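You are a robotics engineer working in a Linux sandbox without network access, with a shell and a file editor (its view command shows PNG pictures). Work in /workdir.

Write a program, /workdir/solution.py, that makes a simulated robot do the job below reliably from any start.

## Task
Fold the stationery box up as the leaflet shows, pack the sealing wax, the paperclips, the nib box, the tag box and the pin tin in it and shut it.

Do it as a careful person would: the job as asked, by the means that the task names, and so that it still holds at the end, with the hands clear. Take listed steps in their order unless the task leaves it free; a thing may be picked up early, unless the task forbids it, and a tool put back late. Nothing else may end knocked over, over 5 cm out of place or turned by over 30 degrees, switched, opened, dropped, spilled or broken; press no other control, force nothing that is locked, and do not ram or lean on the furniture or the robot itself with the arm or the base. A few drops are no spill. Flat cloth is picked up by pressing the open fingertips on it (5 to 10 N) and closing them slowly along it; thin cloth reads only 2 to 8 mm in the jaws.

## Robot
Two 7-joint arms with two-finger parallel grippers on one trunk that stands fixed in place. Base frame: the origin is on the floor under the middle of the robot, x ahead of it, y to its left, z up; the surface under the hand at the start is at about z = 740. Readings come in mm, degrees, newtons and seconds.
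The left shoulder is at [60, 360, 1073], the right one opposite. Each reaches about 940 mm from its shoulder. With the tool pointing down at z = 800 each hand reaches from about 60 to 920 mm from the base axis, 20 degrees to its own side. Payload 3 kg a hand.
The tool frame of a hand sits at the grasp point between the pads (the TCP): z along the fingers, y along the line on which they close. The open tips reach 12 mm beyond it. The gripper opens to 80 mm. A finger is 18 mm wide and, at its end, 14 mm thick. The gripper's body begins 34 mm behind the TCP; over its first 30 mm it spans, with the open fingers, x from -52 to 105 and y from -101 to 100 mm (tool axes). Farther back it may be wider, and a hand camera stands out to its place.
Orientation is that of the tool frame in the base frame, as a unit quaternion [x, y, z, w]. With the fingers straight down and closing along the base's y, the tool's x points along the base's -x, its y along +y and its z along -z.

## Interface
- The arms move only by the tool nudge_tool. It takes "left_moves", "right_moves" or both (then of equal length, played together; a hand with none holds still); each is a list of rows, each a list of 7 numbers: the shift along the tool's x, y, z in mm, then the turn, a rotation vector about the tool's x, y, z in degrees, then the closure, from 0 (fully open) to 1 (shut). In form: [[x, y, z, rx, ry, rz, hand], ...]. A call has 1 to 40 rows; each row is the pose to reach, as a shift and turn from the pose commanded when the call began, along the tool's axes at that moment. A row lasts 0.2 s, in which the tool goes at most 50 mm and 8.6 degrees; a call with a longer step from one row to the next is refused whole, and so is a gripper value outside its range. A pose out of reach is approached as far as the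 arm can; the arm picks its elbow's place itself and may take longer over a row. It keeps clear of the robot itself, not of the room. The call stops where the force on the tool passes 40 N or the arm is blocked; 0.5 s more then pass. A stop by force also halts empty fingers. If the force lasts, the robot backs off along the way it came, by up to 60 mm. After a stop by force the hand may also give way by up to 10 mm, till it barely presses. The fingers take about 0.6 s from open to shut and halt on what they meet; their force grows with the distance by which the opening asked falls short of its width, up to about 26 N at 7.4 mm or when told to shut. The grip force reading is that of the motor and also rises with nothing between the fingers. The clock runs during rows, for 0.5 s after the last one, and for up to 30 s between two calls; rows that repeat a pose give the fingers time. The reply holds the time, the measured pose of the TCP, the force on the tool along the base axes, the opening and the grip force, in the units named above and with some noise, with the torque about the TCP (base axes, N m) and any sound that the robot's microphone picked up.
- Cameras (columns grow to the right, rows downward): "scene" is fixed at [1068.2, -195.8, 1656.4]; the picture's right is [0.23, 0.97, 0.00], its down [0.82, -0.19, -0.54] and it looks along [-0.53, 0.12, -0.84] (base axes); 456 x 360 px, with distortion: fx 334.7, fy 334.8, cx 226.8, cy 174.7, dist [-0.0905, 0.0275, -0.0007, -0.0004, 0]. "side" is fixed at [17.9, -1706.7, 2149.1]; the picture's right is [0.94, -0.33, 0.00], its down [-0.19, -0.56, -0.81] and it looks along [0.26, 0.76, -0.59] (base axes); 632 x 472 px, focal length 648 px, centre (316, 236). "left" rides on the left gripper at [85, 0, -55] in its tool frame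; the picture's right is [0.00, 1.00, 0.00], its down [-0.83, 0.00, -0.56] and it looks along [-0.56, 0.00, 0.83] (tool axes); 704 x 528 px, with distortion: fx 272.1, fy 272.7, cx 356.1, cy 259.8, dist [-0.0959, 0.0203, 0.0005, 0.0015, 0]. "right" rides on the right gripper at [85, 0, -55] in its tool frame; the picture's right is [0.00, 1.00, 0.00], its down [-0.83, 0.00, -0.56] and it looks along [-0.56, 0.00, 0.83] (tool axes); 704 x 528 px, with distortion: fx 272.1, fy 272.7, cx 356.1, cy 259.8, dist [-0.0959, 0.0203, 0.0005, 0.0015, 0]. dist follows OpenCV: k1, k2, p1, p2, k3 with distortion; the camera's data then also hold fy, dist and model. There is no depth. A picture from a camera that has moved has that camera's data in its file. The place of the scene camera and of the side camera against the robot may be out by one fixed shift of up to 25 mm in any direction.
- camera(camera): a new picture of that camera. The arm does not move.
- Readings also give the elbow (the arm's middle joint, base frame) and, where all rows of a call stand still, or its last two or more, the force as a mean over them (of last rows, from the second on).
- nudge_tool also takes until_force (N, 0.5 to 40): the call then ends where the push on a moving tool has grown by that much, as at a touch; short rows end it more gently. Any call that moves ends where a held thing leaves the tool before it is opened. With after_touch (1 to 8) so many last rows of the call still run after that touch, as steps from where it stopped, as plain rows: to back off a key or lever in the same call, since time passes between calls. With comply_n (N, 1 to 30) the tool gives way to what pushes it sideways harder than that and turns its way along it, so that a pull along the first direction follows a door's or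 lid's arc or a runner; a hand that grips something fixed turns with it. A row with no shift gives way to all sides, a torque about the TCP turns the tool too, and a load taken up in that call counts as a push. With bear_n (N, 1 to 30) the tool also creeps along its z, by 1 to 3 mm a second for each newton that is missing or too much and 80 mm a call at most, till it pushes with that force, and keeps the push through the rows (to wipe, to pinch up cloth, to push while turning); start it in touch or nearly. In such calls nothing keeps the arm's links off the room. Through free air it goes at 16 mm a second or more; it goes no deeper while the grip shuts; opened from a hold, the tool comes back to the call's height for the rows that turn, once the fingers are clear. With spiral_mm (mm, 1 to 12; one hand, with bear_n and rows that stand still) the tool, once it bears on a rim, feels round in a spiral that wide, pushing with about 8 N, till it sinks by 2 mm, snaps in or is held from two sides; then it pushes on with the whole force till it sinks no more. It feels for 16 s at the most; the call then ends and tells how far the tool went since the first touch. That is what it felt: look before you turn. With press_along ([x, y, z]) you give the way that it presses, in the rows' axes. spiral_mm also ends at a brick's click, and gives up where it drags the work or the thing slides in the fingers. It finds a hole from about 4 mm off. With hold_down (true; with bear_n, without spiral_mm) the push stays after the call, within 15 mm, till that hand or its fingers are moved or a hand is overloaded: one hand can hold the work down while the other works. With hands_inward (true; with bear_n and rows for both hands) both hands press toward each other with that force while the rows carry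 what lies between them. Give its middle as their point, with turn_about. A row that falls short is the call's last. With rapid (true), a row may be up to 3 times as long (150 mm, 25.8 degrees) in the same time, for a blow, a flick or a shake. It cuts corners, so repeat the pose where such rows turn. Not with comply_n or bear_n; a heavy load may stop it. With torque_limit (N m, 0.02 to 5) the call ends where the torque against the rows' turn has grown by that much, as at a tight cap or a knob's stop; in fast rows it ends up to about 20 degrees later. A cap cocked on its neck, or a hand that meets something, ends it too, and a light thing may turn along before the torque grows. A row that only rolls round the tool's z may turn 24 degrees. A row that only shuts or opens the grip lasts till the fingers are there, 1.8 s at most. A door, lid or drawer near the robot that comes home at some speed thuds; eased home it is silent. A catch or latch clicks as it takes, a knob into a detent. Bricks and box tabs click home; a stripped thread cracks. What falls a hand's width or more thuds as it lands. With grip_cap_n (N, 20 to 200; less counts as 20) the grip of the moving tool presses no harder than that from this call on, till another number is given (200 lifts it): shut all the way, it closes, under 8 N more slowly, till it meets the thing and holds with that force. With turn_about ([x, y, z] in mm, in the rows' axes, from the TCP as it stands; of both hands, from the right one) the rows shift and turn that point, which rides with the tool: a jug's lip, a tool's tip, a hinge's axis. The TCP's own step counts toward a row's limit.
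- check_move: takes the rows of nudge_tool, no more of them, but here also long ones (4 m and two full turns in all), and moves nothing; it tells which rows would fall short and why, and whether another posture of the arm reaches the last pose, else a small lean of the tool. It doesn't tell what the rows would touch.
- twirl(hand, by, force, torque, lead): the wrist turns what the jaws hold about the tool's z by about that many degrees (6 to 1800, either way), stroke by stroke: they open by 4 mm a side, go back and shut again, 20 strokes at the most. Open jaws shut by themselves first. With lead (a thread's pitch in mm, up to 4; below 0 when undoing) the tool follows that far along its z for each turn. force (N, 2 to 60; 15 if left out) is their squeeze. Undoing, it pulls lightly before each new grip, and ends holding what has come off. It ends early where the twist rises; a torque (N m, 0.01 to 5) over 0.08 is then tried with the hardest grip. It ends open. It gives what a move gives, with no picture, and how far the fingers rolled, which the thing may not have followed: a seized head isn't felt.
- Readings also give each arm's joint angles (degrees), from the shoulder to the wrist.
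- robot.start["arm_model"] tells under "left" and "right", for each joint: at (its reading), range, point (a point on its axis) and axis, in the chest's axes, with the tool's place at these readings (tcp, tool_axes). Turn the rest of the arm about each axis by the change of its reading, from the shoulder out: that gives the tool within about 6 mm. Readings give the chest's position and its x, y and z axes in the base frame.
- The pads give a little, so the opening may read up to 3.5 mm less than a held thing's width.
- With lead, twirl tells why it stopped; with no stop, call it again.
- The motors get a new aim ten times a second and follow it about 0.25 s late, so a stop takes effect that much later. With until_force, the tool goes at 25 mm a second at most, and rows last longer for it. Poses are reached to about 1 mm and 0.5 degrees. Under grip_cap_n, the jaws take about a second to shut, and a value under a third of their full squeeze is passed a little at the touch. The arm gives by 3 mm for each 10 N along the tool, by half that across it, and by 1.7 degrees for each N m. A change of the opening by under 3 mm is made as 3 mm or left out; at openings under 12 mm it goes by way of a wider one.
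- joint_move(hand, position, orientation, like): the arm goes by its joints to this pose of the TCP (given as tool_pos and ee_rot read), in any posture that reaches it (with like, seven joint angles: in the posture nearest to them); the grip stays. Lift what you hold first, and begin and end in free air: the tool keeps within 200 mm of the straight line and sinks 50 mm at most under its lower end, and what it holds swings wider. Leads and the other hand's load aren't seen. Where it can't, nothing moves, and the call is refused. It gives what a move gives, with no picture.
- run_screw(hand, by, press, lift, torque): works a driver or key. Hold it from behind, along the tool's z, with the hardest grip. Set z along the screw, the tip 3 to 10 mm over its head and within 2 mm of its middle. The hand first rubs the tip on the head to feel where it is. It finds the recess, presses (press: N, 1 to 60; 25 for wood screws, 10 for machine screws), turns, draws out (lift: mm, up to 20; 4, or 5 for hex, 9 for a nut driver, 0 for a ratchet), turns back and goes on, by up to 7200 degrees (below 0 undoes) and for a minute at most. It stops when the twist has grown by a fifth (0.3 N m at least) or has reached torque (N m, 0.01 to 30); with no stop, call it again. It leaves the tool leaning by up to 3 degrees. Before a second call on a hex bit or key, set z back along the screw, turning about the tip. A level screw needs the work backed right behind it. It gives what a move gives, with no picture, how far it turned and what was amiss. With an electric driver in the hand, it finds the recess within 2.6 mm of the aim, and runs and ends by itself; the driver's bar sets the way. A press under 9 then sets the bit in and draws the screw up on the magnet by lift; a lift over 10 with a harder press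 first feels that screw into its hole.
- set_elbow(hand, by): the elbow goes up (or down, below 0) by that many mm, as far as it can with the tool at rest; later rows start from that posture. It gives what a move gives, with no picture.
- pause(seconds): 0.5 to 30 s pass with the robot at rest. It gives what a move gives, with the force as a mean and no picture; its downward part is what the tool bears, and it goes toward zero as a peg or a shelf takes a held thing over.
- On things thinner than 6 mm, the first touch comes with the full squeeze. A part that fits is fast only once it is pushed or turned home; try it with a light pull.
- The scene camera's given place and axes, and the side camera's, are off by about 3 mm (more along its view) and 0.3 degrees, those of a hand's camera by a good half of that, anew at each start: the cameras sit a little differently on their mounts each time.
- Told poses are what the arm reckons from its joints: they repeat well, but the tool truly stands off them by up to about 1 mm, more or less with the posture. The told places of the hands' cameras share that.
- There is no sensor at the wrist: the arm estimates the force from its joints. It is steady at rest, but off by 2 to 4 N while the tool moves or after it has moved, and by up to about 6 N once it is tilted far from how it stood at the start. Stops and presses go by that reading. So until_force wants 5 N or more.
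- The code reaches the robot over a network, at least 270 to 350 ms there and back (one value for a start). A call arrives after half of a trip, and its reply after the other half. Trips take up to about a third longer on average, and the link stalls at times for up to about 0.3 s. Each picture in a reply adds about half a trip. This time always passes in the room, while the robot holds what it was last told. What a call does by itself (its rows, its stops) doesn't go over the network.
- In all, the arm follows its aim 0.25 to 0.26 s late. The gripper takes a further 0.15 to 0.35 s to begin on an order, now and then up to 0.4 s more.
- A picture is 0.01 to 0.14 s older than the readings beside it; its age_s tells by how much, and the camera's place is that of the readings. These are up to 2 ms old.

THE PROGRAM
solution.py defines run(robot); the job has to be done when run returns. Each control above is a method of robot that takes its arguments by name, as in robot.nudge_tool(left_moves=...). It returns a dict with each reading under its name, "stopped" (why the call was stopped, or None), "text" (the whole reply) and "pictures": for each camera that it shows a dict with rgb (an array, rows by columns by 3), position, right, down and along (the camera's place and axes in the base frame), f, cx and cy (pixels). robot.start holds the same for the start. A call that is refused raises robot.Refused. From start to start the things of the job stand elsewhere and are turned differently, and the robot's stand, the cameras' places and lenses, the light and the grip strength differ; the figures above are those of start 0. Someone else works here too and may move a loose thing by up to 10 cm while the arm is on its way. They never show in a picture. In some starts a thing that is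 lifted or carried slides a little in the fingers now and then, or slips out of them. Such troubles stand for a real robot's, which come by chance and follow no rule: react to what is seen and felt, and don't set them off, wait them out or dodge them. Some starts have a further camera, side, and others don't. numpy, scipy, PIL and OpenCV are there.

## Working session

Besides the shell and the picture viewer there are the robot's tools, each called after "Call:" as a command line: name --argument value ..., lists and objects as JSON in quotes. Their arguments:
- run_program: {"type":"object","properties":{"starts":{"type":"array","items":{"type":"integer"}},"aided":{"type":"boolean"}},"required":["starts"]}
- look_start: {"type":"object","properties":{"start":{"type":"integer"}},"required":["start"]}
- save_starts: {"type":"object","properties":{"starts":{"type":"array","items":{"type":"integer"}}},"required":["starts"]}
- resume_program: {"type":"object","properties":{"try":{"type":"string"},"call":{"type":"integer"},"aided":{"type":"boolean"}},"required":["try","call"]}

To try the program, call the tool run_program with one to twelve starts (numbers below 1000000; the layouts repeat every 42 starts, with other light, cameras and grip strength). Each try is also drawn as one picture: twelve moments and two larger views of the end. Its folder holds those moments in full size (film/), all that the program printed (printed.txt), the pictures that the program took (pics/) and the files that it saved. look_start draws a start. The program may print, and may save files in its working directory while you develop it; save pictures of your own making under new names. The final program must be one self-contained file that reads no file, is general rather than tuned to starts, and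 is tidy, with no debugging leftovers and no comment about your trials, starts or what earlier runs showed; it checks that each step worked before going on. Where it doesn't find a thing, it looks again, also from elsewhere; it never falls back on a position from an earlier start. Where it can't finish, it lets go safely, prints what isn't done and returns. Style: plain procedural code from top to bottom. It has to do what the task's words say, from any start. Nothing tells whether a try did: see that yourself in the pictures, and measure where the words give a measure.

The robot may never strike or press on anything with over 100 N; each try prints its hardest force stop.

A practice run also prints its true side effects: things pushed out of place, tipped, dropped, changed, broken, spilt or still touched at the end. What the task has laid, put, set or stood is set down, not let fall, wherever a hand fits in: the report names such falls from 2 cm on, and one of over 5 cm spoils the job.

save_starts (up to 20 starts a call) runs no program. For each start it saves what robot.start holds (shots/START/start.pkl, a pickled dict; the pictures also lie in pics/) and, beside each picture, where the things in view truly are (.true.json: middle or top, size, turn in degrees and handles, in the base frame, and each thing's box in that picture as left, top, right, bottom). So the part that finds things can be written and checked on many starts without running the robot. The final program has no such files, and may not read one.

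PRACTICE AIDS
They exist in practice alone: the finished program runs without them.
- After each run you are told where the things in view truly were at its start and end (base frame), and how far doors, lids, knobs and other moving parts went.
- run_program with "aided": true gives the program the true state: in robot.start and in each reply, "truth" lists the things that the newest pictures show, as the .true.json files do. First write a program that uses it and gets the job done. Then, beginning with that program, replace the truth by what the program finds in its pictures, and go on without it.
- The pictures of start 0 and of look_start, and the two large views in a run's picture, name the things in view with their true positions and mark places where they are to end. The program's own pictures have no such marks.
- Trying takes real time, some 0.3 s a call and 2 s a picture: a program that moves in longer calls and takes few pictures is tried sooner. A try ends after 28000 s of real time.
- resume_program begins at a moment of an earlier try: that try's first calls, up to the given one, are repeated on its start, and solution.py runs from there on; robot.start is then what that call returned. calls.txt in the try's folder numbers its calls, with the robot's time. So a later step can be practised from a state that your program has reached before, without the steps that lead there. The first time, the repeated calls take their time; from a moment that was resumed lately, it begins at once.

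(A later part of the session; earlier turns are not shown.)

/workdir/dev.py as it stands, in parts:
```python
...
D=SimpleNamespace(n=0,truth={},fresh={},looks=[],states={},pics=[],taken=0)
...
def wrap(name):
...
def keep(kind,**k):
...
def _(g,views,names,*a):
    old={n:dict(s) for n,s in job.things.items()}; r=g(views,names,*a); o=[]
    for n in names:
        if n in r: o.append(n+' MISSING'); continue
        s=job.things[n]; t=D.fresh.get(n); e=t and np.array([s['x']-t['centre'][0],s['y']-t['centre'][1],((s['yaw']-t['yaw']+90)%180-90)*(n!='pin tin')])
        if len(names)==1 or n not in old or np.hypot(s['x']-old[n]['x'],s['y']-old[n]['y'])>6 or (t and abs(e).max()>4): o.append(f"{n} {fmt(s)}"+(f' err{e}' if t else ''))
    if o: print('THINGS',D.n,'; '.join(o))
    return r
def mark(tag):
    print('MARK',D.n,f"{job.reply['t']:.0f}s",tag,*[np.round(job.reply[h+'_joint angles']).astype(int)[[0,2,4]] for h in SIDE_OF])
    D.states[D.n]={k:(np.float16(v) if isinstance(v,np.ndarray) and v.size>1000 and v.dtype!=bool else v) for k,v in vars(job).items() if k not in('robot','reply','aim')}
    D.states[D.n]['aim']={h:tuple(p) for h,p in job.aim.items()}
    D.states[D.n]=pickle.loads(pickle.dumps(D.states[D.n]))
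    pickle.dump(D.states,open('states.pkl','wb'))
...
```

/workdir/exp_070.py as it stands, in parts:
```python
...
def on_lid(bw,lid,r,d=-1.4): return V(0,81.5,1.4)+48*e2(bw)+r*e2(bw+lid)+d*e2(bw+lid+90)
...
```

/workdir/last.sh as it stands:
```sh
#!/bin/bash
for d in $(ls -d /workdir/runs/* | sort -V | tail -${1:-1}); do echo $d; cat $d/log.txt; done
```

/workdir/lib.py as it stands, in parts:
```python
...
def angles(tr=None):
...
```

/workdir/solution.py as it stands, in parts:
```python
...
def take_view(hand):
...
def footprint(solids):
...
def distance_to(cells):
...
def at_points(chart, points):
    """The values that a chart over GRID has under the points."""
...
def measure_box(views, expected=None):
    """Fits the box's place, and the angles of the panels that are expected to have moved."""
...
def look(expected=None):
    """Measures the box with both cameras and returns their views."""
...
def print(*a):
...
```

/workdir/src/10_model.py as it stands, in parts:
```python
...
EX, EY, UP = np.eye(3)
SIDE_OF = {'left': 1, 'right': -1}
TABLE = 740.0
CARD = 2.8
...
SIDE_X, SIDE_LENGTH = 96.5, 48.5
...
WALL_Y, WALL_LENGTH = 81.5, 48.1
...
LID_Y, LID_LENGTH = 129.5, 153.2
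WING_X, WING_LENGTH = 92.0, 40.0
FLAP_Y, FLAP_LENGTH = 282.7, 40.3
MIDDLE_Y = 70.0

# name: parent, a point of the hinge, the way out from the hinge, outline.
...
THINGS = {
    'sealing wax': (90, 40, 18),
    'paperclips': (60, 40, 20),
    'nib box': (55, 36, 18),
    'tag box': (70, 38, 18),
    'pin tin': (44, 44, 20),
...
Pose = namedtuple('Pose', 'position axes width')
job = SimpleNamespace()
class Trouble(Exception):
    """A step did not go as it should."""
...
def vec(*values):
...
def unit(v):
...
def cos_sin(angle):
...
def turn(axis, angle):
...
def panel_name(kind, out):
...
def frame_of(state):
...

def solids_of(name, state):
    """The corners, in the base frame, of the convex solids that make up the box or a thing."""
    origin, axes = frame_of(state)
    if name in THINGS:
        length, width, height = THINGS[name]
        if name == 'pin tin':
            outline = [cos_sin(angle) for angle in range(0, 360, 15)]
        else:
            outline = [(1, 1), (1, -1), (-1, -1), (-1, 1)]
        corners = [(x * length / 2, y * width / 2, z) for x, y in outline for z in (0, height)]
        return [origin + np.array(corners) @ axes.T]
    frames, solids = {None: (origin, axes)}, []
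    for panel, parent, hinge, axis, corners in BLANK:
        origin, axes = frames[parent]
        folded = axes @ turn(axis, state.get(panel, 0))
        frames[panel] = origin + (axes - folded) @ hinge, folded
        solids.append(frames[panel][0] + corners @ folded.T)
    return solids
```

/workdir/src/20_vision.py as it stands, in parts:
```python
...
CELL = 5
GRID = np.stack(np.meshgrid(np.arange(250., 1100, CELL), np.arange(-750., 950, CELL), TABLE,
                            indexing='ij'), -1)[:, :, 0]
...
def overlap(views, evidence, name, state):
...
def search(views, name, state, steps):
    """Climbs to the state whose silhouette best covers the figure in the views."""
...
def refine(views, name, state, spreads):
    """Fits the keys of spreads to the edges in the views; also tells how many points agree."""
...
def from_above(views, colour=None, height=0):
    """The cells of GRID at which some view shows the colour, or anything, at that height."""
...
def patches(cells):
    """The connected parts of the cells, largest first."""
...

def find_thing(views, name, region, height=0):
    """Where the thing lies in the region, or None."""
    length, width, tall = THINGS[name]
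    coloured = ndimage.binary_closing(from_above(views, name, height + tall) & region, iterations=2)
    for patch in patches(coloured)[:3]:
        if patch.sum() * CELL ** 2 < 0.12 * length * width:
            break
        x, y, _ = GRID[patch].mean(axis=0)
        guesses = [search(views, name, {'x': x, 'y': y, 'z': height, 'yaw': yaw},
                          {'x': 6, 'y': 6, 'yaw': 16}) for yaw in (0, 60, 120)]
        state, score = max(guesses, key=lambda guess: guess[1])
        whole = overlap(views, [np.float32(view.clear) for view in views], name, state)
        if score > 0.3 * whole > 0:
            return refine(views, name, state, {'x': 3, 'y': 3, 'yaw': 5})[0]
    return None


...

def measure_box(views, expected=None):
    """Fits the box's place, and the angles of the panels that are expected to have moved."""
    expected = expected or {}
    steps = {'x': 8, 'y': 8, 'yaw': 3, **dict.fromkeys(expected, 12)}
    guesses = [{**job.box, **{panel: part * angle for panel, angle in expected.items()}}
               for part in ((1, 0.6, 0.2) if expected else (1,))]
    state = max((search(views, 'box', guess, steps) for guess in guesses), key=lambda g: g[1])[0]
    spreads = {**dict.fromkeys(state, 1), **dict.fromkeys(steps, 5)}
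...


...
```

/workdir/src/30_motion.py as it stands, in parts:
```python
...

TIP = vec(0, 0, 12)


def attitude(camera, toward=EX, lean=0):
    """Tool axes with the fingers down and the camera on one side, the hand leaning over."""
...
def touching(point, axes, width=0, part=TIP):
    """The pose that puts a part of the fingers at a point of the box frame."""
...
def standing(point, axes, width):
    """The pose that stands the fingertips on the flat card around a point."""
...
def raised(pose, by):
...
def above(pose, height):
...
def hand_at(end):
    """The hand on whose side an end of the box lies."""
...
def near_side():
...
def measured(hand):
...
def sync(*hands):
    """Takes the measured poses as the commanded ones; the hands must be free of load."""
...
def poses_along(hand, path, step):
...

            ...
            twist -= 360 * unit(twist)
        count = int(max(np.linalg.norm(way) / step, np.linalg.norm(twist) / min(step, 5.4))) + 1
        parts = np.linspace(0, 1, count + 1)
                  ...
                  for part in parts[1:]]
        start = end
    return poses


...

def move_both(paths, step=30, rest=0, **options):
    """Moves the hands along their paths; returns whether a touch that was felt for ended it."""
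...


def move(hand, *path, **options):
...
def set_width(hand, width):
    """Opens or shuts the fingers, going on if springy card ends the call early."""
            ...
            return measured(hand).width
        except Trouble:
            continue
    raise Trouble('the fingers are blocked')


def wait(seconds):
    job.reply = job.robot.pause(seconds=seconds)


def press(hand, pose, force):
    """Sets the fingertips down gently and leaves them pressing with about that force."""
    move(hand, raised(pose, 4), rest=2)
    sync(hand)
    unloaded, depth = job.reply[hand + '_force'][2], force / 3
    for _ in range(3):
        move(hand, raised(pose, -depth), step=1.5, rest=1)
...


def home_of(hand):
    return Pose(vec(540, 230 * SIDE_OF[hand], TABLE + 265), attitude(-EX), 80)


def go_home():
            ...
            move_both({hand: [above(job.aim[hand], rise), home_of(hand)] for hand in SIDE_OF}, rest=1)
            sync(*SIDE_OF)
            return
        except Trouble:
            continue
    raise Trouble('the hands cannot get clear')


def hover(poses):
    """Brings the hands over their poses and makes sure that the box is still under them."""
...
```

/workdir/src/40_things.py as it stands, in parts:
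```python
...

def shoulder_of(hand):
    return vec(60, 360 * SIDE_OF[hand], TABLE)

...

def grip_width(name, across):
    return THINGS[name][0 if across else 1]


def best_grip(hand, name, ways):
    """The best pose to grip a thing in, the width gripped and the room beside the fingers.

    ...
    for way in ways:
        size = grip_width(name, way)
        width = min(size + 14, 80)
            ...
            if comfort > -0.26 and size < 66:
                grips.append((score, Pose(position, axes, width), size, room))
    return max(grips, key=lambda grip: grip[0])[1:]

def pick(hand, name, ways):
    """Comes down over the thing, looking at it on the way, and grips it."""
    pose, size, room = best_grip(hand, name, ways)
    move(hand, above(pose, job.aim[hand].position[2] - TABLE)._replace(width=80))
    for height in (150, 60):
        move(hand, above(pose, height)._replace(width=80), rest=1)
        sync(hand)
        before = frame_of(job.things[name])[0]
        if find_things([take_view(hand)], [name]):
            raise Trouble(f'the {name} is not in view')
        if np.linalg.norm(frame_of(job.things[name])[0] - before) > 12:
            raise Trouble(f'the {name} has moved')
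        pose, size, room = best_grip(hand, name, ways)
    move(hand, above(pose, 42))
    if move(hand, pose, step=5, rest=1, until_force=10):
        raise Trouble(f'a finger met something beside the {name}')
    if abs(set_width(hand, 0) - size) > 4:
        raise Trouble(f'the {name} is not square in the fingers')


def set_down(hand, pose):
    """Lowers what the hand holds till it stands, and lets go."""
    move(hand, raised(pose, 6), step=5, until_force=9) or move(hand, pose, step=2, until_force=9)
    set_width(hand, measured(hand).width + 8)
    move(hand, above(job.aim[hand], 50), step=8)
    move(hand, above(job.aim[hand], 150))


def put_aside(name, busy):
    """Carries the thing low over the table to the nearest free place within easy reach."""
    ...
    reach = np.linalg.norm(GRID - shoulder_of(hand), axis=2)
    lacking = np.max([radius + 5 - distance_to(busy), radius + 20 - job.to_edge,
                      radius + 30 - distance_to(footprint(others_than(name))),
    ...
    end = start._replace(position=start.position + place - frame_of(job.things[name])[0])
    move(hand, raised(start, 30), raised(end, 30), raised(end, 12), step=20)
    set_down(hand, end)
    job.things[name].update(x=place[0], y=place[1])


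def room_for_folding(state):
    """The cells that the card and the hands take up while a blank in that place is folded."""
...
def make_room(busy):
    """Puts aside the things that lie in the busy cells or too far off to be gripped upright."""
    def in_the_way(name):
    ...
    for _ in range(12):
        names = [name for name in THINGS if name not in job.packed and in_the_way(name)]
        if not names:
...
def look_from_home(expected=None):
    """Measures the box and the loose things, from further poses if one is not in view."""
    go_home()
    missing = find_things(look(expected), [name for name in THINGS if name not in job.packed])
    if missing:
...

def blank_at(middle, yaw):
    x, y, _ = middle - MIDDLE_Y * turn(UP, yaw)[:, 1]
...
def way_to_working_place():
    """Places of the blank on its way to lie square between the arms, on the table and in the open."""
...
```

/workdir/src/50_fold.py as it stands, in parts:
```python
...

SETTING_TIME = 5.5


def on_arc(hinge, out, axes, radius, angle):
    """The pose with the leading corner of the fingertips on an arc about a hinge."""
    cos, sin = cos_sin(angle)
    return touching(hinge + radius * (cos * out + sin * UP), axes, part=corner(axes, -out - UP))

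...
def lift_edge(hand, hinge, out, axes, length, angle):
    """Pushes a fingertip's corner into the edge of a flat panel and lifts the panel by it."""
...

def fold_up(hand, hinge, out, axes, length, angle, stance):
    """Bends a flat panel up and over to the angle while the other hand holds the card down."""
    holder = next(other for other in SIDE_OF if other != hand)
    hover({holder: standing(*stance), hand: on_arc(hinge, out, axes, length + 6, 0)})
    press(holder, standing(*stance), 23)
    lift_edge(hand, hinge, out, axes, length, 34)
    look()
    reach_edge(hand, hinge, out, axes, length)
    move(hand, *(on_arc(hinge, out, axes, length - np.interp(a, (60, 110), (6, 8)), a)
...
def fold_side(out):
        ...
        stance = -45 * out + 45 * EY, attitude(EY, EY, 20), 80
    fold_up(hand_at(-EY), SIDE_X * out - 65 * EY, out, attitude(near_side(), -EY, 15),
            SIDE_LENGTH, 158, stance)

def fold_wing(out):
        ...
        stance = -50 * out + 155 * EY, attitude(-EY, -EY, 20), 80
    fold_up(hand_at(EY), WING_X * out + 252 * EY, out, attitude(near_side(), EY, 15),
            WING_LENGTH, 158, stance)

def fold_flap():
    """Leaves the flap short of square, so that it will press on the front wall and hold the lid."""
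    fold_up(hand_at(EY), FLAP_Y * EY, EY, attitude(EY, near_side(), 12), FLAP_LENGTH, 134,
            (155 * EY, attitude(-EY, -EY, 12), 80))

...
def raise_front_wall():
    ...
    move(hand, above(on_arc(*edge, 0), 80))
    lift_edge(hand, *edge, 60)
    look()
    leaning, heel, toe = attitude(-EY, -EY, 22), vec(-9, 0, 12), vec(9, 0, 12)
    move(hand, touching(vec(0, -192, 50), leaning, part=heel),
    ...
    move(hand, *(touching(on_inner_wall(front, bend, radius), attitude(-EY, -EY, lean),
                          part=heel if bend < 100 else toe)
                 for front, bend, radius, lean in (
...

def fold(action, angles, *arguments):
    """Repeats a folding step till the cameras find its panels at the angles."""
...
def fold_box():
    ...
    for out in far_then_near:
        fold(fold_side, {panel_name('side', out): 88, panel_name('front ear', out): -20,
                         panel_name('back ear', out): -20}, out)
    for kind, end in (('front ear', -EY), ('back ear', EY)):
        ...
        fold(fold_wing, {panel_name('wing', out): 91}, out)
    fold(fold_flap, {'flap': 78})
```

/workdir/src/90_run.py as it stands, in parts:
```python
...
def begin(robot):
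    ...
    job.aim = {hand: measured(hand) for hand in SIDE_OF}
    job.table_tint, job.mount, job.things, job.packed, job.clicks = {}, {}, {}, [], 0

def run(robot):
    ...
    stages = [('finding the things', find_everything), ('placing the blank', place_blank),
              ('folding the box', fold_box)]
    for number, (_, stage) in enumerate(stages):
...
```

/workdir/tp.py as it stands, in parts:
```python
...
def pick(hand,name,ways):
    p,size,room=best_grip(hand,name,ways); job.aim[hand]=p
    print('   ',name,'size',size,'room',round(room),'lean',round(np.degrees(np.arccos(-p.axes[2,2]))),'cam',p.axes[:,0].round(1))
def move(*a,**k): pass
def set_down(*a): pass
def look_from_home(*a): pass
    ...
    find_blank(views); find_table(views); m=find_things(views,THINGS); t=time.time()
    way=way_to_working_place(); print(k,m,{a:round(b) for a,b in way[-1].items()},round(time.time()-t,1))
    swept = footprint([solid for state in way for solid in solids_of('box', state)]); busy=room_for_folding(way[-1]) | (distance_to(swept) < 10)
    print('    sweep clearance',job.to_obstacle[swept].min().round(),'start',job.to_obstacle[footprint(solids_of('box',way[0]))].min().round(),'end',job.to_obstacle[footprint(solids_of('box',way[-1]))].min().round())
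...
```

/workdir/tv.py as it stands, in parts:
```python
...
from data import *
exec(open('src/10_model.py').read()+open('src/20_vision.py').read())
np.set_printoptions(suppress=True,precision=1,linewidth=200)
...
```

Call:
run_program --starts '[0]' --aided true

```text
start 0: the program ran to its end; ended at 86 s after 45 calls; force stops 0; side effects: vr box is still touched; picture: runs/076_start0/film.png
truly, at the start (base frame, mm): stationery box middle [556.0, -35.0, 741.0], turned -8.0 degrees; sealing wax middle [571.0, -381.0, 749.0], turned -118.0 degrees; stationery box inside top [556.0, -33.0, 743.0], turned -8.0 degrees; paperclips middle [728.0, -227.0, 750.0], turned -100.0 degrees; nib box middle [554.0, 385.0, 749.0], turned 87.0 degrees; tag box middle [782.0, 302.0, 749.0], turned -51.0 degrees; pin tin middle [695.0, -416.0, 750.0], turned -120.0 degrees; stationery box lid middle [586.0, 169.0, 741.0], turned to 0.0 degrees (shut 90.0, open 0.0); stationery box back wall middle [571.0, 70.0, 741.0], turned to -0.0 degrees (shut 90.0, open 0.0); stationery box left lid wing middle [477.0, 188.0, 741.0], turned to 0.0 degrees (shut 90.0, open 0.0); stationery box left back ear middle [452.0, 87.0, 741.0], turned to 0.0 degrees (shut 90.0, open 0.0); stationery box inner wall middle [532.0, -193.0, 741.0], turned to 0.0 degrees (shut 90.0, open 0.0); stationery box lid flap middle [599.0, 264.0, 741.0], turned to 0.0 degrees (shut 90.0, open 0.0); stationery box wall top middle [536.0, -166.0, 741.0], turned to -0.0 degrees (shut 90.0, open 0.0); stationery box right lid wing middle [695.0, 156.0, 741.0], turned to 0.0 degrees (shut 90.0, open 0.0); stationery box right back ear middle [690.0, 52.0, 741.0], turned to 0.0 degrees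 (shut 90.0, open 0.0)
truly, at the end (base frame, mm): stationery box middle [560.0, -21.0, 741.0], turned -8.0 degrees; sealing wax middle [571.0, -381.0, 749.0], turned -118.0 degrees; stationery box inside top [560.0, -19.0, 743.0], turned -8.0 degrees; paperclips middle [728.0, -227.0, 750.0], turned -100.0 degrees; nib box middle [554.0, 385.0, 749.0], turned 87.0 degrees; tag box middle [782.0, 302.0, 749.0], turned -51.0 degrees; pin tin middle [695.0, -416.0, 750.0], turned -120.0 degrees; stationery box back wall middle [574.0, 84.0, 741.0], turned to 0.0 degrees (shut 90.0, open 0.0); stationery box right back ear middle [694.0, 67.0, 742.0], turned to 0.0 degrees (shut 90.0, open 0.0); stationery box left back ear middle [455.0, 99.0, 742.0], turned to 0.0 degrees (shut 90.0, open 0.0); stationery box right side middle [680.0, -37.0, 742.0], turned to 0.0 degrees (shut 90.0, open 0.0); stationery box left side middle [441.0, -5.0, 742.0], turned to 0.0 degrees (shut 90.0, open 0.0); stationery box lid middle [588.0, 183.0, 741.0], turned to -0.0 degrees (shut 90.0, open 0.0); stationery box front wall middle [546.0, -126.0, 742.0], turned to 0.0 degrees (shut 90.0, open 0.0); stationery box right lid wing middle [698.0, 171.0, 742.0], turned to 0.0 degrees (shut 90.0, open 0.0); stationery box left lid wing middle [479.0, 201.0, 742.0], turned to 0.0 degrees (shut 90.0, open 0.0)
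truly, parts that move: stationery box lid turns from 90 (shut) to 0 (open) degrees: 0 at the start, 0 to 0 on the way, -0 at the end; stationery box back wall turns from 90 (shut) to 0 (open) degrees: -0 at the start, -0 to -0 on the way, 0 at the end; stationery box left lid wing turns from 90 (shut) to 0 (open) degrees: 0 at the start, 0 to 0 on the way, 0 at the end; stationery box left back ear turns from 90 (shut) to 0 (open) degrees: 0 at the start, 0 to 0 on the way, 0 at the end; stationery box inner wall turns from 90 (shut) to 0 (open) degrees: 0 at the start, 0 to 0 on the way, -0 at the end; stationery box lid flap turns from 90 (shut) to 0 (open) degrees: 0 at the start, 0 to 0 on the way, 0 at the end; stationery box wall top turns from 90 (shut) to 0 (open) degrees: -0 at the start, -0 to -0 on the way, -0 at the end; stationery box right lid wing turns from 90 (shut) to 0 (open) degrees: 0 at the start, 0 to 0 on the way, 0 at the end
```

```bash
cd /workdir; ./last.sh 1 | grep -B1 -E "DRAG|!|Error|Refused" | grep -v '^--' | cut -c1-150
```

```text
  7 16s run>main |l [-5.7 48.4 2.7] F[ 2 -3  8] w79 | 555.4 -12.8 -8.7
DRAG open floor 40 0 -0.4 22.0 -0.3
  13 26s run>main |l [0.7 8.9 2.6] F[ 2 -1  7] w80 | 553.6 -12.4 -8.1
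DRAG open floor rot 0 15 -2.0 0.2 0.6
  19 36s run>main |l [6.7 -28.9 2.8] F[-1  5  8] | 554.8 -45.0 -7.7
DRAG closed floor -40 0 1.4 -32.6 0.3
  25 47s run>main |l [-5.0 238.5 2.8] F[ 1 -5  8] | 556.6 -18.7 -7.4
DRAG closed lid 40 0 2.4 27.0 0.5
  31 57s run>main |l [5.5 165.5 2.7] F[-1  5  8] w69 | 559.4 -38.7 -7.5
DRAG open lid -40 0 2.7 -20.5 -0.1
  37 70s run>main |l [-3.9 79.8 2.9] F[ 0 -2  7] w70 | 560.0 -21.0 -7.7
DRAG open across 30 0 1.0 17.8 -0.2
  44 85s run>main |l [1.2 58.2 2.8] F[-1 -1 14] | 
DRAG closed rot 0 -15 0.0 0.0 0.0
```

```bash
cd /workdir && stat -c '%y %n' runs/072_*/solution.py | sort | cut -c12-19,36-; python3 - <<'E'
p='src/30_motion.py'; s=open(p).read()
a=s.index("        count = int(max("); b=s.index("        start = end\n")
s=s[:a]+'''        count = int(max(np.linalg.norm(way) / step, np.linalg.norm(twist) / min(step, 8))) + 1
        paces = [1] * count
        if step >= 15 and np.linalg.norm(way) > 5:
            paces[-1:] = 0.55, 0.27, 0.13, 0.05
        poses += [Pose(start.position + part * way, turn(twist, part) @ start.axes, end.width)
                  for part in np.cumsum(paces) / count]
'''+s[b:]
s=s.replace("def move_both(paths, step=30,","def move_both(paths, step=44,")
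s=s.replace('''            sync(*SIDE_OF)
            return
        except Trouble:
            continue
    raise Trouble('the hands cannot get clear')
''','''            break
        except Trouble:
            continue
    else:
        raise Trouble('the hands cannot get clear')
    for hand in SIDE_OF:
        if np.abs(job.reply[hand + '_joint angles'] - HOME_POSTURE).max() > 25:
            job.reply = job.robot.joint_move(
                hand=hand, position=home_of(hand).position.tolist(), like=HOME_POSTURE.tolist(),
                orientation=Rotation.from_matrix(home_of(hand).axes).as_quat().tolist())
    sync(*SIDE_OF)
''')
s=s.replace("TIP = vec(0, 0, 12)\n","TIP = vec(0, 0, 12)\nHOME_POSTURE = vec(5, -4, 10, 133, 0, 51, 15)\n")
open(p,'w').write(s)

p='src/10_model.py'; s=open(p).read()
s=s.replace("MIDDLE_Y = 70.0\n","")
s=s.replace('''def solids_of(''','''def in_base(state, points):
    origin, axes = frame_of(state)
    return origin + np.array(points) @ axes.T


def solids_of(''')
s=s.replace("        return [origin + np.array(corners) @ axes.T]","        return [in_base(state, corners)]")
s=s.replace('''    origin, axes = frame_of(state)
    if name in THINGS:''','''    if name in THINGS:''').replace("{None: (origin, axes)}","{None: frame_of(state)}")
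open(p,'w').write(s)

p='src/40_things.py'; s=open(p).read()
s=s.replace('''    origin, axes = frame_of(state)
    lane = origin + np.array([(x, y, 0) for x in (-45, 45) for y in (-310, 365)]) @ axes.T
''','''    lane = in_base(state, [(x, y, 0) for x in (-45, 45) for y in (-310, 365)])
''')
s=s.replace("radius + 5 - distance_to(busy)","radius + 12 - distance_to(busy)")
s=s[:s.index('def blank_at(')]+'''def working_place():
    """Where the blank lies square between the arms, well on the table and in the open."""
    def cost(state):
        support = at_points(job.to_edge, in_base(
            state, [(x, y, 0) for x in (-SIDE_X, SIDE_X) for y in (-180, 300)])).min()
        room = job.to_obstacle[footprint(solids_of('box', state))].min()
        return (abs(state['x'] - 570) + 5 * abs(state['yaw'] - square) + 10 * max(25 - support, 0)
                + 1.5 * max(55 - support, 0) * (state['x'] < 630) + 3 * max(80 - room, 0))

    square = 180 * round(job.box['yaw'] / 180)
    return min(({'x': x, 'y': -70 * cos_sin(square)[0], 'yaw': square + askew}
                for x in range(500, 700, 10) for askew in range(-8, 9, 2)), key=cost)


def strokes_to(goal):
    """Drags that take the blank to the goal, and the cells that it sweeps on the way.

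    While one of the two drag points is moved, the other trails after it.
    """
    state, strokes, solids = job.box, [], []
    for _ in range(8):
        ends = in_base(state, DRAG_POINTS)
        ways = in_base(goal, DRAG_POINTS) - ends
        lengths = np.linalg.norm(ways, axis=1)
        if lengths.max() < 10:
            break
        pulling = ways @ unit(ends[1] - ends[0]) * (-1, 1)
        end = np.argmax(lengths + 0.4 * pulling - 1000 * (at_points(job.to_edge, ends) < 30))
        way = ways[end] * min(1, 170 / lengths[end])
        strokes.append((DRAG_POINTS[end], way))
        for _ in range(10):
            ends = in_base(state, DRAG_POINTS)
            ends[end] += way / 10
            along = unit(ends[1] - ends[0])
            x, y, _ = ends[end] - DRAG_POINTS[end][1] * along
            state = {'x': x, 'y': y, 'yaw': np.degrees(np.arctan2(-along[0], along[1]))}
            solids += solids_of('box', state)
    return strokes, footprint(solids)


def drag(point, way):
    """Drags a point of the blank under a lightly pressing fingertip, allowing for its slip."""
    hand = hand_at(point)
    stance = point, attitude(near_side(), unit(near_side() + unit(point)), 15), 0
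    hover({hand: standing(*stance)})
    press(hand, standing(*stance), 8)
    move(hand, job.aim[hand]._replace(position=job.aim[hand].position + 1.12 * way), step=9, rest=1)
    job.box['x'], job.box['y'], _ = frame_of(job.box)[0] + way / 2


def place_blank():
    goal = working_place()
    for _ in range(14):
        make_room(room_for_folding(goal) | (distance_to(strokes_to(goal)[1]) < 15))
        strokes, _ = strokes_to(goal)
        if not strokes:
            return
        try:
            drag(*strokes[0])
        except Trouble as trouble:
            print(f'Trying again: {trouble}.')
        look_from_home()
    raise Trouble('the blank does not slide into place')

'''
s=s.replace("def shoulder_of(hand):","DRAG_POINTS = np.array([(0., -65., 0.), (0., 210., 0.)])\n\n\ndef shoulder_of(hand):")
open(p,'w').write(s)

p='src/50_fold.py'; s=open(p).read()
s=s.replace("def fold_up(hand, hinge, out, axes, length, angle, stance):","def fold_up(panel, hand, hinge, out, axes, length, angle, stance):")
s=s.replace('''    lift_edge(hand, hinge, out, axes, length, 34)
    look()
''','''    lift_edge(hand, hinge, out, axes, length, 34)
    measure_box([take_view(hand)], {panel: max(job.box.get(panel, 0), 12)})
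''')
s=s.replace("fold_up(hand_at(-EY), SIDE_X * out - 65 * EY, out, attitude(near_side(), -EY, 15),\n            SIDE_LENGTH","fold_up(panel_name('side', out), hand_at(-EY), SIDE_X * out - 65 * EY, out,\n            attitude(near_side(), -EY, 15), SIDE_LENGTH")
s=s.replace("fold_up(hand_at(EY), WING_X * out + 252 * EY, out, attitude(near_side(), EY, 15),\n            WING_LENGTH","fold_up(panel_name('wing', out), hand_at(EY), WING_X * out + 252 * EY, out,\n            attitude(near_side(), EY, 15), WING_LENGTH")
s=s.replace("fold_up(hand_at(EY), FLAP_Y * EY, EY, attitude(EY, near_side(), 12), FLAP_LENGTH, 134,\n            (155","fold_up('flap', hand_at(EY), FLAP_Y * EY, EY, attitude(EY, near_side(), 12), FLAP_LENGTH, 134,\n            (155")
s=s.replace('''    lift_edge(hand, *edge, 60)
    look()
''','''    lift_edge(hand, *edge, 60)
    measure_box([take_view(hand)], {'roll': 25})
''')
s=s.replace('''        fold(fold_side, {panel_name('side', out): 88, panel_name('front ear', out): -20,
                         panel_name('back ear', out): -20}, out)''','''        fold(fold_side, {panel_name('side', out): 88}, out)''')
s=s.replace('''            attitude(near_side(), -EY, 15), SIDE_LENGTH, 158, stance)
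''','''            attitude(near_side(), -EY, 15), SIDE_LENGTH, 158, stance)
    job.box.update({panel_name(kind, out): -19 for kind in ('front ear', 'back ear')})
''')
open(p,'w').write(s)
p='tp.py'; s=open(p).read()
s=s.replace("way=way_to_working_place();","way=[job.box,working_place()];").replace("swept = footprint([solid for state in way for solid in solids_of('box', state)]);","st,swept=strokes_to(way[-1]); print('   ',[(int(a[1]),*map(int,b[:2])) for a,b in st]);").replace("< 10)","< 15)")
open(p,'w').write(s)
E
python3 tp.py 'runs/072_*' | grep -v size
```

```text
23:51:13 runs/072_start103/solution.py
23:51:16 runs/072_start91/solution.py
23:51:16 runs/072_start107/solution.py
23:51:16 runs/072_start85/solution.py
23:51:47 runs/072_start99/solution.py
23:51:50 runs/072_start122/solution.py
23:51:51 runs/072_start106/solution.py
23:51:51 runs/072_start112/solution.py
23:52:11 runs/072_start87/solution.py
23:52:12 runs/072_start124/solution.py
103 [] {'x': 570, 'y': 70, 'yaw': -180} 0.1
    [(210, -80, -66), (-65, 55, 5)]
    sweep clearance 40.0 start 35.0 end 105.0
106 [] {'x': 630, 'y': -70, 'yaw': -4} 0.1
    [(-65, -61, -36), (210, -83, 19)]
    sweep clearance 10.0 start 14.0 end 106.0
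107 [] {'x': 570, 'y': -70, 'yaw': 0} 0.1
    [(-65, -60, -134), (210, 117, 26)]
    sweep clearance 70.0 start 60.0 end 90.0
112 [] {'x': 610, 'y': -70, 'yaw': 0} 0.1
    [(-65, -26, -167), (210, 96, -22), (-65, -16, 0)]
    sweep clearance 105.0 start 105.0 end 135.0
122 [] {'x': 530, 'y': 70, 'yaw': 180} 0.1
    [(210, 5, -169), (210, 2, -84), (-65, -14, 0)]
    sweep clearance 66.0 start 67.0 end 85.0
124 [] {'x': 630, 'y': -70, 'yaw': 4} 0.1
    [(-65, -79, -74), (210, 40, 5)]
    sweep clearance 120.0 start 108.0 end 153.0
85 [] {'x': 600, 'y': 70, 'yaw': 180} 0.1
    [(210, 55, -160), (210, 39, -114), (-65, -56, 5)]
    sweep clearance 15.0 start 15.0 end 100.0
87 [] {'x': 630, 'y': -70, 'yaw': 2} 0.1
    [(-65, -49, -162), (-65, -25, -84)]
    sweep clearance 45.0 start 35.0 end 130.0
91 [] {'x': 630, 'y': -70, 'yaw': 2} 0.1
    [(-65, -56, -160), (-65, -16, -47), (210, -72, 7)]
    sweep clearance 45.0 start 45.0 end 174.0
99 [] {'x': 570, 'y': -70, 'yaw': -4} 0.1
    [(210, -96, 73)]
    sweep clearance 115.0 start 106.0 end 194.0
```

View /workdir/pics/m8.png

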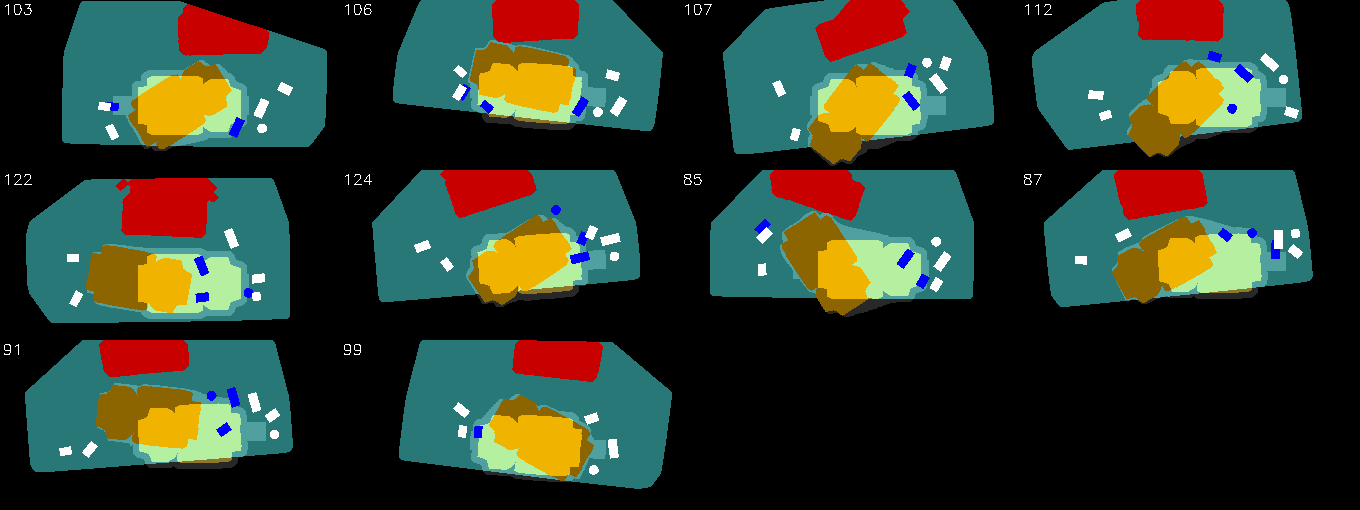

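```bash
cd /workdir && python3 - <<'E'
p='src/30_motion.py'; s=open(p).read()
a=s.index("def home_of(")
s=s[:a]+'''def lower(hand, pose):
    """Comes down to the pose, feeling for what is in the way; tells how far it stayed over it."""
    if not move(hand, raised(pose, 5), step=5, until_force=11):
        move(hand, pose, step=2, until_force=11)
    if job.aim[hand].position[2] > pose.position[2] + 2:
        move(hand, pose, step=2, until_force=11)
    return job.aim[hand].position[2] - pose.position[2]


def let_go(hand):
    set_width(hand, measured(hand).width + 7)
    move(hand, raised(job.aim[hand], 30), step=8)


def other(hand):
    return 'left' if hand == 'right' else 'right'


def home_of(hand, clear_of=None):
    """A pose from which the camera overlooks the work, out of the way of the other hand's pose."""
    side = SIDE_OF[hand]
    out = max(230, side * clear_of.position[1] + 350) if clear_of else 230
    return Pose(vec(540, side * out, TABLE + 265), attitude(-EX), 80)


def over_the_box():
    """A height at which the fingers, and a thing in them, pass over the box."""
    return np.vstack(solids_of('box', job.box))[:, 2].max() - TABLE + 35


def go_home():
    """Sets down or lets go of what the hands hold, and lifts them clear to their homes."""
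    for hand in SIDE_OF:
        if job.aim[hand].width == 0 and measured(hand).width > 1.5:
            if measured(hand).width > 30:
                lower(hand, raised(job.aim[hand], TABLE + 16 - job.aim[hand].position[2]))
            let_go(hand)
    for rise in (130, 200, 265):
        try:
            move_both({hand: [above(job.aim[hand], max(rise, over_the_box())), home_of(hand)]
                       for hand in SIDE_OF})
            break
        except Trouble:
            continue
    else:
        raise Trouble('the hands cannot get clear')
    for hand in SIDE_OF:
        if np.abs(job.reply[hand + '_joint angles'] - HOME_POSTURE).max() > 25:
            job.reply = job.robot.joint_move(
                hand=hand, position=home_of(hand).position.tolist(), like=HOME_POSTURE.tolist(),
                orientation=Rotation.from_matrix(home_of(hand).axes).as_quat().tolist())
    sync(*SIDE_OF)


def hover(poses):
    """Brings the hands over their poses and makes sure that the box is still under them."""
    move_both({hand: [above(pose, 100)] for hand, pose in poses.items()})
    sync(*poses)
    before = frame_of(job.box)[0]
    look()
    if np.linalg.norm(frame_of(job.box)[0] - before) > 15:
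        raise Trouble('the box has moved')

'''
s=s.replace("move(hand, raised(pose, 4), rest=2)","move(hand, raised(pose, 4), step=30, rest=1)")
s=s.replace("force / 3\n","force / 2.5\n")
open(p,'w').write(s)

p='src/20_vision.py'; s=open(p).read()
a=s.index("def find_thing("); b=s.index("def measure_box(")
s=s[:a]+'''def fit_thing(views, name, guesses, steps):
    """The state, near one of the guesses, in which the views show the thing; else None."""
    state, score = max((search(views, name, guess, steps) for guess in guesses), key=lambda g: g[1])
    whole = overlap(views, [np.float32(view.clear) for view in views], name, state)
    if score > 0.3 * whole > 0:
        return refine(views, name, state, dict.fromkeys(steps, 4))[0]
    return None


def find_thing(views, name):
    """Where the thing lies on the table or on the card, or None."""
    length, width, tall = THINGS[name]
    coloured = from_above(views, name, tall) & (job.to_edge > 10) & (job.to_obstacle > 0)
    for patch in patches(ndimage.binary_closing(coloured, iterations=2))[:3]:
        if patch.sum() * CELL ** 2 < 0.12 * length * width:
            break
        x, y, _ = GRID[patch].mean(axis=0)
        z = CARD * footprint(solids_of('box', job.box)[:1])[patch].any()
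        state = fit_thing(views, name, [{'x': x, 'y': y, 'z': z, 'yaw': yaw} for yaw in (0, 60, 120)],
                          {'x': 6, 'y': 6, 'yaw': 16})
        if state:
            return state
    return None


def find_things(views, names):
    """Notes where those of the things lie that the views show; returns the others."""
    found = {name: find_thing(views, name) for name in names}
    job.things.update({name: state for name, state in found.items() if state})
    return [name for name in names if not found[name]]


'''+s[b:]
open(p,'w').write(s)

p='src/40_things.py'; s=open(p).read()
a=s.index("def pick("); b=s.index("def put_aside(")
s=s[:a]+'''def pick(hand, name, ways):
    """Comes down over the thing, looking at it on the way, and grips it."""
    pose, size = best_grip(hand, name, ways)
    move_both({hand: [above(pose, max(over_the_box(), 150))._replace(width=80)],
               other(hand): [home_of(other(hand), pose)]})
    for height in (65, 42):
        sync(hand)
        before = frame_of(job.things[name])[0]
        if find_things([take_view(hand)], [name]):
            raise Trouble(f'the {name} is not in view')
        if np.linalg.norm(frame_of(job.things[name])[0] - before) > 12:
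            raise Trouble(f'the {name} has moved')
        pose, size = best_grip(hand, name, ways)
        move(hand, above(pose, height)._replace(width=80 if height > 50 else pose.width), step=30)
    if lower(hand, pose) > 3:
        raise Trouble(f'a finger met something beside the {name}')
    if abs(set_width(hand, 0) + 1 - size) > 4:
        raise Trouble(f'the {name} is not square in the fingers')


def carry(hand, *path):
    width = measured(hand).width
    move_both({hand: path, other(hand): [home_of(other(hand), path[-1])]}, step=30)
    if measured(hand).width < width - 4:
        raise Trouble('a thing has slipped from the fingers')
    sync(hand)


'''+s[b:]
s=s.replace('''    move(hand, raised(start, 30), raised(end, 30), raised(end, 12), step=20)
    set_down(hand, end)
    job.things[name].update(x=place[0], y=place[1])
''','''    rise = max(over_the_box() - 20, 30)
    carry(hand, raised(start, rise), raised(end, rise), raised(end, 15))
    lower(hand, end)
    let_go(hand)
''')
s=s.replace('''def grip_width(name, across):
    return THINGS[name][0 if across else 1]


''','').replace("size = grip_width(name, way)","size = THINGS[name][0 if way else 1]")
s=s.replace("The best pose to grip a thing in, the width gripped and the room beside the fingers.","The best pose to grip a thing in, and the thing's width between the fingers.").replace("size, room))","size))")
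s=s.replace("if name not in job.packed and in_the_way(name)","if in_the_way(name)").replace("[name for name in THINGS if name not in job.packed])","THINGS)")
s=s.replace("        strokes.append((DRAG_POINTS[end], way))\n","").replace("            solids += solids_of('box', state)\n","            solids += solids_of('box', state)\n        strokes.append((DRAG_POINTS[end], way, state))\n")
s=s.replace("def drag(point, way):","def drag(point, way, outcome):").replace("    job.box['x'], job.box['y'], _ = frame_of(job.box)[0] + way / 2\n","    job.box = outcome\n")
s=s.replace("    hover({hand: standing(*stance)})\n","    hover({hand: standing(*stance), other(hand): home_of(other(hand), standing(*stance))})\n")
open(p,'w').write(s)

p='src/50_fold.py'; s=open(p).read()
s=s.replace("next(other for other in SIDE_OF if other != hand)","other(hand)")
s=s.replace('''def fold(action, angles''','''def on_lid(back, lid, radius, inside=-CARD / 2):
    """A point that far along the lid and that far inside it, with its hinges at these angles."""
    return (WALL_Y * EY + CARD / 2 * UP + turn(EX, back) @ (WALL_LENGTH * EY)
            + turn(EX, back + lid) @ vec(0, radius, inside))


def behind_lid(back, lid, radius):
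    return touching(on_lid(back, lid, radius), attitude(EY, EY, 22), part=HEEL)


def on_side_wall():
    return touching(SIDE_X * near_side() + vec(0, -46, 33), attitude(-EY, -EY, 30), 24)


def pinch(hand, pose):
    move(hand, raised(pose, 35), step=30)
    move(hand, pose, step=8)
    if not 1.5 < set_width(hand, 0) < 6:
        raise Trouble('the fingers missed the card')


def lift_lid(hand):
    """Lifts the lid off the table by a wing, so that a finger can get behind it."""
    def on_wing(back, lid, lean, inside=24, width=0):
        return touching(WING_X * near_side() + on_lid(back, lid, 110, inside),
                        attitude(EY, EY, lean), width, vec(0, 0, 2))

    move(hand, above(on_wing(0, 0, 12, width=32), 100))
    pinch(hand, on_wing(0, 0, 12, width=32))
    move(hand, on_wing(5, 8, 5), on_wing(15, 15, -3), on_wing(28, 18, -10), on_wing(40, 18, -15),
         step=8)
    wait(4)
    move(hand, on_wing(24, 10, -8), step=8)
    set_width(hand, 32)
    move(hand, on_wing(24, 10, -8, 70, 32), above(on_wing(24, 10, -8, 70, 32), 190),
         above(behind_lid(6, 0, 168), 190), behind_lid(6, 0, 168))


def raise_back_wall():
    hand, holder = hand_at(EY), hand_at(-EY)
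    hover({holder: on_side_wall(), hand: above(behind_lid(6, 0, 168), over_the_box())})
    pinch(holder, on_side_wall())
    if job.box.get('back', 0) < 12:
        lift_lid(hand)
    move(hand, behind_lid(6, 0, 168))
    move(hand, *(behind_lid(*place) for place in LID_WAY), step=8, rest=3)
    move(hand, *(behind_lid(*place) for place in LID_WAY[:0:-1]), step=14)
    set_width(holder, 24)


def fold(action, angles''')
s=s.replace("SETTING_TIME = 5.5\n",'''SETTING_TIME = 5.5
HEEL, TOE = vec(-9, 0, 12), vec(9, 0, 12)

# A finger's way behind the rising lid: back wall's angle, lid's angle, distance along the lid.
LID_WAY = ((14, 1, 160), (20, 2, 144), (30, 8, 140), (45, 12, 135), (60, 15, 130), (75, 20, 130),
           (88, 24, 135))
''')
s=s.replace("leaning, heel, toe = attitude(-EY, -EY, 22), vec(-9, 0, 12), vec(9, 0, 12)","leaning = attitude(-EY, -EY, 22)").replace("=heel","=HEEL").replace("else toe","else TOE").replace("=toe","=TOE")
s=s.replace("    fold(fold_flap, {'flap': 78})\n","    fold(fold_flap, {'flap': 78})\n    fold(raise_back_wall, {'back': 48, 'lid': 5})\n")
s=s.replace(''',
         above(behind_lid(6, 0, 168), 190), behind_lid(6, 0, 168))''',''',
         above(behind_lid(6, 0, 168), 190))''')
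open(p,'w').write(s)
p='src/90_run.py'; s=open(p).read()
s=s.replace("job.things, job.packed, job.clicks = {}, {}, {}, [], 0","job.things, job.clicks = {}, {}, {}, 0\n    job.box = {'x': 0, 'y': 0, 'yaw': 0}").replace("fold_box)]","fold_box), ('packing it', pack_things), ('shutting it', shut_box)]")
open(p,'w').write(s)
p='tp.py'; s=open(p).read()
s=s.replace("p,size,room=","p,size=").replace("'room',round(room),","").replace("def set_down(*a): pass","def carry(h,*p): job.things[job.nm]['x']+=(p[1].position-p[0].position)[0]; job.things[job.nm]['y']+=(p[1].position-p[0].position)[1]\nlower=let_go=move").replace("job.aim[hand]=p","job.aim[hand]=p; job.nm=name")
open(p,'w').write(s)
p='dev.py'; s=open(p).read()
s=s.replace("def mark(tag):",'''@wrap('held_thing')
def _(g,view,name,*a):
    keep('held',name=name,pose=tuple(measured(view.hand)),args=a,box=dict(job.box)); s=g(view,name,*a); t=D.fresh.get(name); p=measured(view.hand).position
    print('HELD',name,vec(s['x'],s['y'],s['z']+TABLE)-p,t and vec(s['x'],s['y'],s['z']+TABLE+THINGS[name][2]/2)-t['centre'],t and t['tilt']); return s
def mark(tag):''')
s=s.replace("    old={n:dict(s)","    keep('things',names=list(names),box=dict(job.box),things=dict(job.things))\n    old={n:dict(s)")
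open(p,'w').write(s)
E
cat > src/60_pack.py <<'E'

# ---------------------------------------------------- packing and shutting

# In the order of packing: the way to grip, then x and y in the front and in the back row.
PLACES = {
    'tag box': (0, 45, (-25, 29)),
    'pin tin': (0, 43, (-38, 42)),
    'sealing wax': (0, -37, (0, 4)),
    'nib box': (90, -36, (-43, 47)),
    'paperclips': (90, -34, (-41, 45)),
}


def in_box(points):
    origin, axes = frame_of(job.box)
    return (points - origin) @ axes


def packing_plan():
    """The hand and the place for each thing. The hand behind the lid fills the front row."""
    def toward_lid(name):
        return in_box(frame_of(job.things[name])[0])[1]

    rows = {}
    for pair in (('tag box', 'pin tin'), ('nib box', 'paperclips')):
        rows.update(zip(sorted(pair, key=toward_lid), (1, 0)))
    rows['sealing wax'] = rows['nib box']
    return {name: (hand_at(toward_lid(name) * EY), way, -x * near_side() + ys[rows[name]] * EY)
            for name, (way, x, ys) in PLACES.items()}


def held_thing(view, name, way):
    """Where the thing hangs in the fingers."""
    pose = measured(view.hand)
    x, y, z = pose.position - vec(0, 0, TABLE + 16.5)
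    guess = {'x': x, 'y': y, 'z': z, 'yaw': np.degrees(np.arctan2(*pose.axes[1::-1, 0])) + way}
    state = fit_thing([view], name, [guess], {'x': 3, 'y': 3, 'z': 3})
    if not state:
        raise Trouble(f'the {name} is not seen in the fingers')
    return state


def pack(name, hand, way, place):
    pick(hand, name, (way,))
    own_end = EY if hand == hand_at(EY) else -EY
    axes = attitude(near_side() if name == 'sealing wax' else own_end)
    over = touching(place + 68 * UP, axes)
    height = over_the_box() if hand == hand_at(EY) else 84
    carry(hand, above(job.aim[hand], height), above(over, height), over)
    for _ in range(3):
        views = {view.hand: view for view in look()}
        hang = frame_of(held_thing(views[hand], name, way))[0] - measured(hand).position
        pose = touching(place, axes)._replace(position=in_base(job.box, place + CARD * UP) - hang)
        move(hand, above(pose, 78), step=10)
        if lower(hand, pose) < 6:
            let_go(hand)
            return
        move(hand, above(job.aim[hand], 80))
    raise Trouble(f'the {name} does not go down into its place')


def is_packed(name, place):
    """Whether the thing lies at its place, clear of where the wings and the flap go."""
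    corners = in_box(solids_of(name, job.things[name])[0])
    return (np.linalg.norm((corners.mean(axis=0) - place)[:2]) < 10
            and abs(corners[:, 0]).max() < 89 and abs(corners[:, 1] - 4).max() < 72)


def pack_things():
    plan = packing_plan()
    for _ in range(14):
        left = [name for name in plan if not is_packed(name, plan[name][2])]
        if not left:
            return
        try:
            pack(left[0], *plan[left[0]])
        except Trouble as trouble:
            print(f'Trying again: {trouble}.')
        look_from_home()
    raise Trouble(f'the {left[0]} is not in its place in the box')


def on_flap(lid, flap, radius):
    """The pose that pushes on the flap's outer face while the back wall stands upright."""
    point = on_lid(90, lid, LID_LENGTH, 0) + turn(EX, 90 + lid + flap) @ vec(0, radius, -CARD / 2)
    return touching(point, attitude(-EY, -EY, 28), part=HEEL)


def shut_lid():
    """One hand brings the lid over and presses it shut; the other tucks the flap in."""
    hand, helper = hand_at(EY), hand_at(-EY)
    hover({helper: on_side_wall(), hand: behind_lid(*LID_WAY[0])})
    pinch(helper, on_side_wall())
    move(hand, behind_lid(*LID_WAY[1]))
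    move(hand, *(behind_lid(*place) for place in LID_WAY[2:]), behind_lid(90, 40, 135), step=9)
    set_width(helper, 24)
    waiting = touching(vec(0, -150, 85), attitude(-EY, -EY, 28))
    clear = job.aim[helper].position - 35 * job.aim[helper].axes[:, 2]
    move(helper, job.aim[helper]._replace(position=clear), waiting, step=20)
    move(hand, behind_lid(90, 55, 125), behind_lid(90, 65, 108), behind_lid(90, 71, 95), step=5)
    measure_box([take_view(helper)], {'back': 90, 'lid': 70})
    move_both({hand: [behind_lid(90, 71, 95)], helper: [on_flap(71, 55, 28)]}, step=12)
    move(helper, on_flap(71, 90, 24), on_flap(71, 110, 24), step=3)
    move_both({hand: [behind_lid(90, lid, 95) for lid in range(72, 80)],
               helper: [on_flap(lid, 181 - lid, 24) for lid in range(72, 80)]}, step=4, rest=1)
    move(helper, touching(vec(0, -100, 66), attitude(-EY, -EY, 28)), step=5)
    move_both({hand: [behind_lid(90, lid, 95) for lid in (84, 88, 91, 94.5)]}, step=2.5)
    wait(SETTING_TIME)
    move(hand, raised(job.aim[hand], 20), step=4)


def shut_box():
    for _ in range(4):
        try:
            shut_lid()
        except Trouble as trouble:
            print(f'Trying again: {trouble}.')
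        job.box.update(back=60, lid=30)
        go_home()
        wait(3)
        look({'back': 88, 'lid': 90})
        if job.box['back'] + job.box['lid'] > 172:
            return
    raise Trouble('the lid does not stay shut')

E
./build.py truth; python3 tp.py 'runs/072_start85'
```

```text
85 [] {'x': 600, 'y': 70, 'yaw': 180} 0.1
Traceback (most recent call last):
  File "/workdir/tp.py", line 18, in <module>
    st,swept=strokes_to(way[-1]); print('   ',[(int(a[1]),*map(int,b[:2])) for a,b in st]); busy=room_for_folding(way[-1]) | (distance_to(swept) < 15)
                                                                               ^^^
ValueError: too many values to unpack (expected 2)
```

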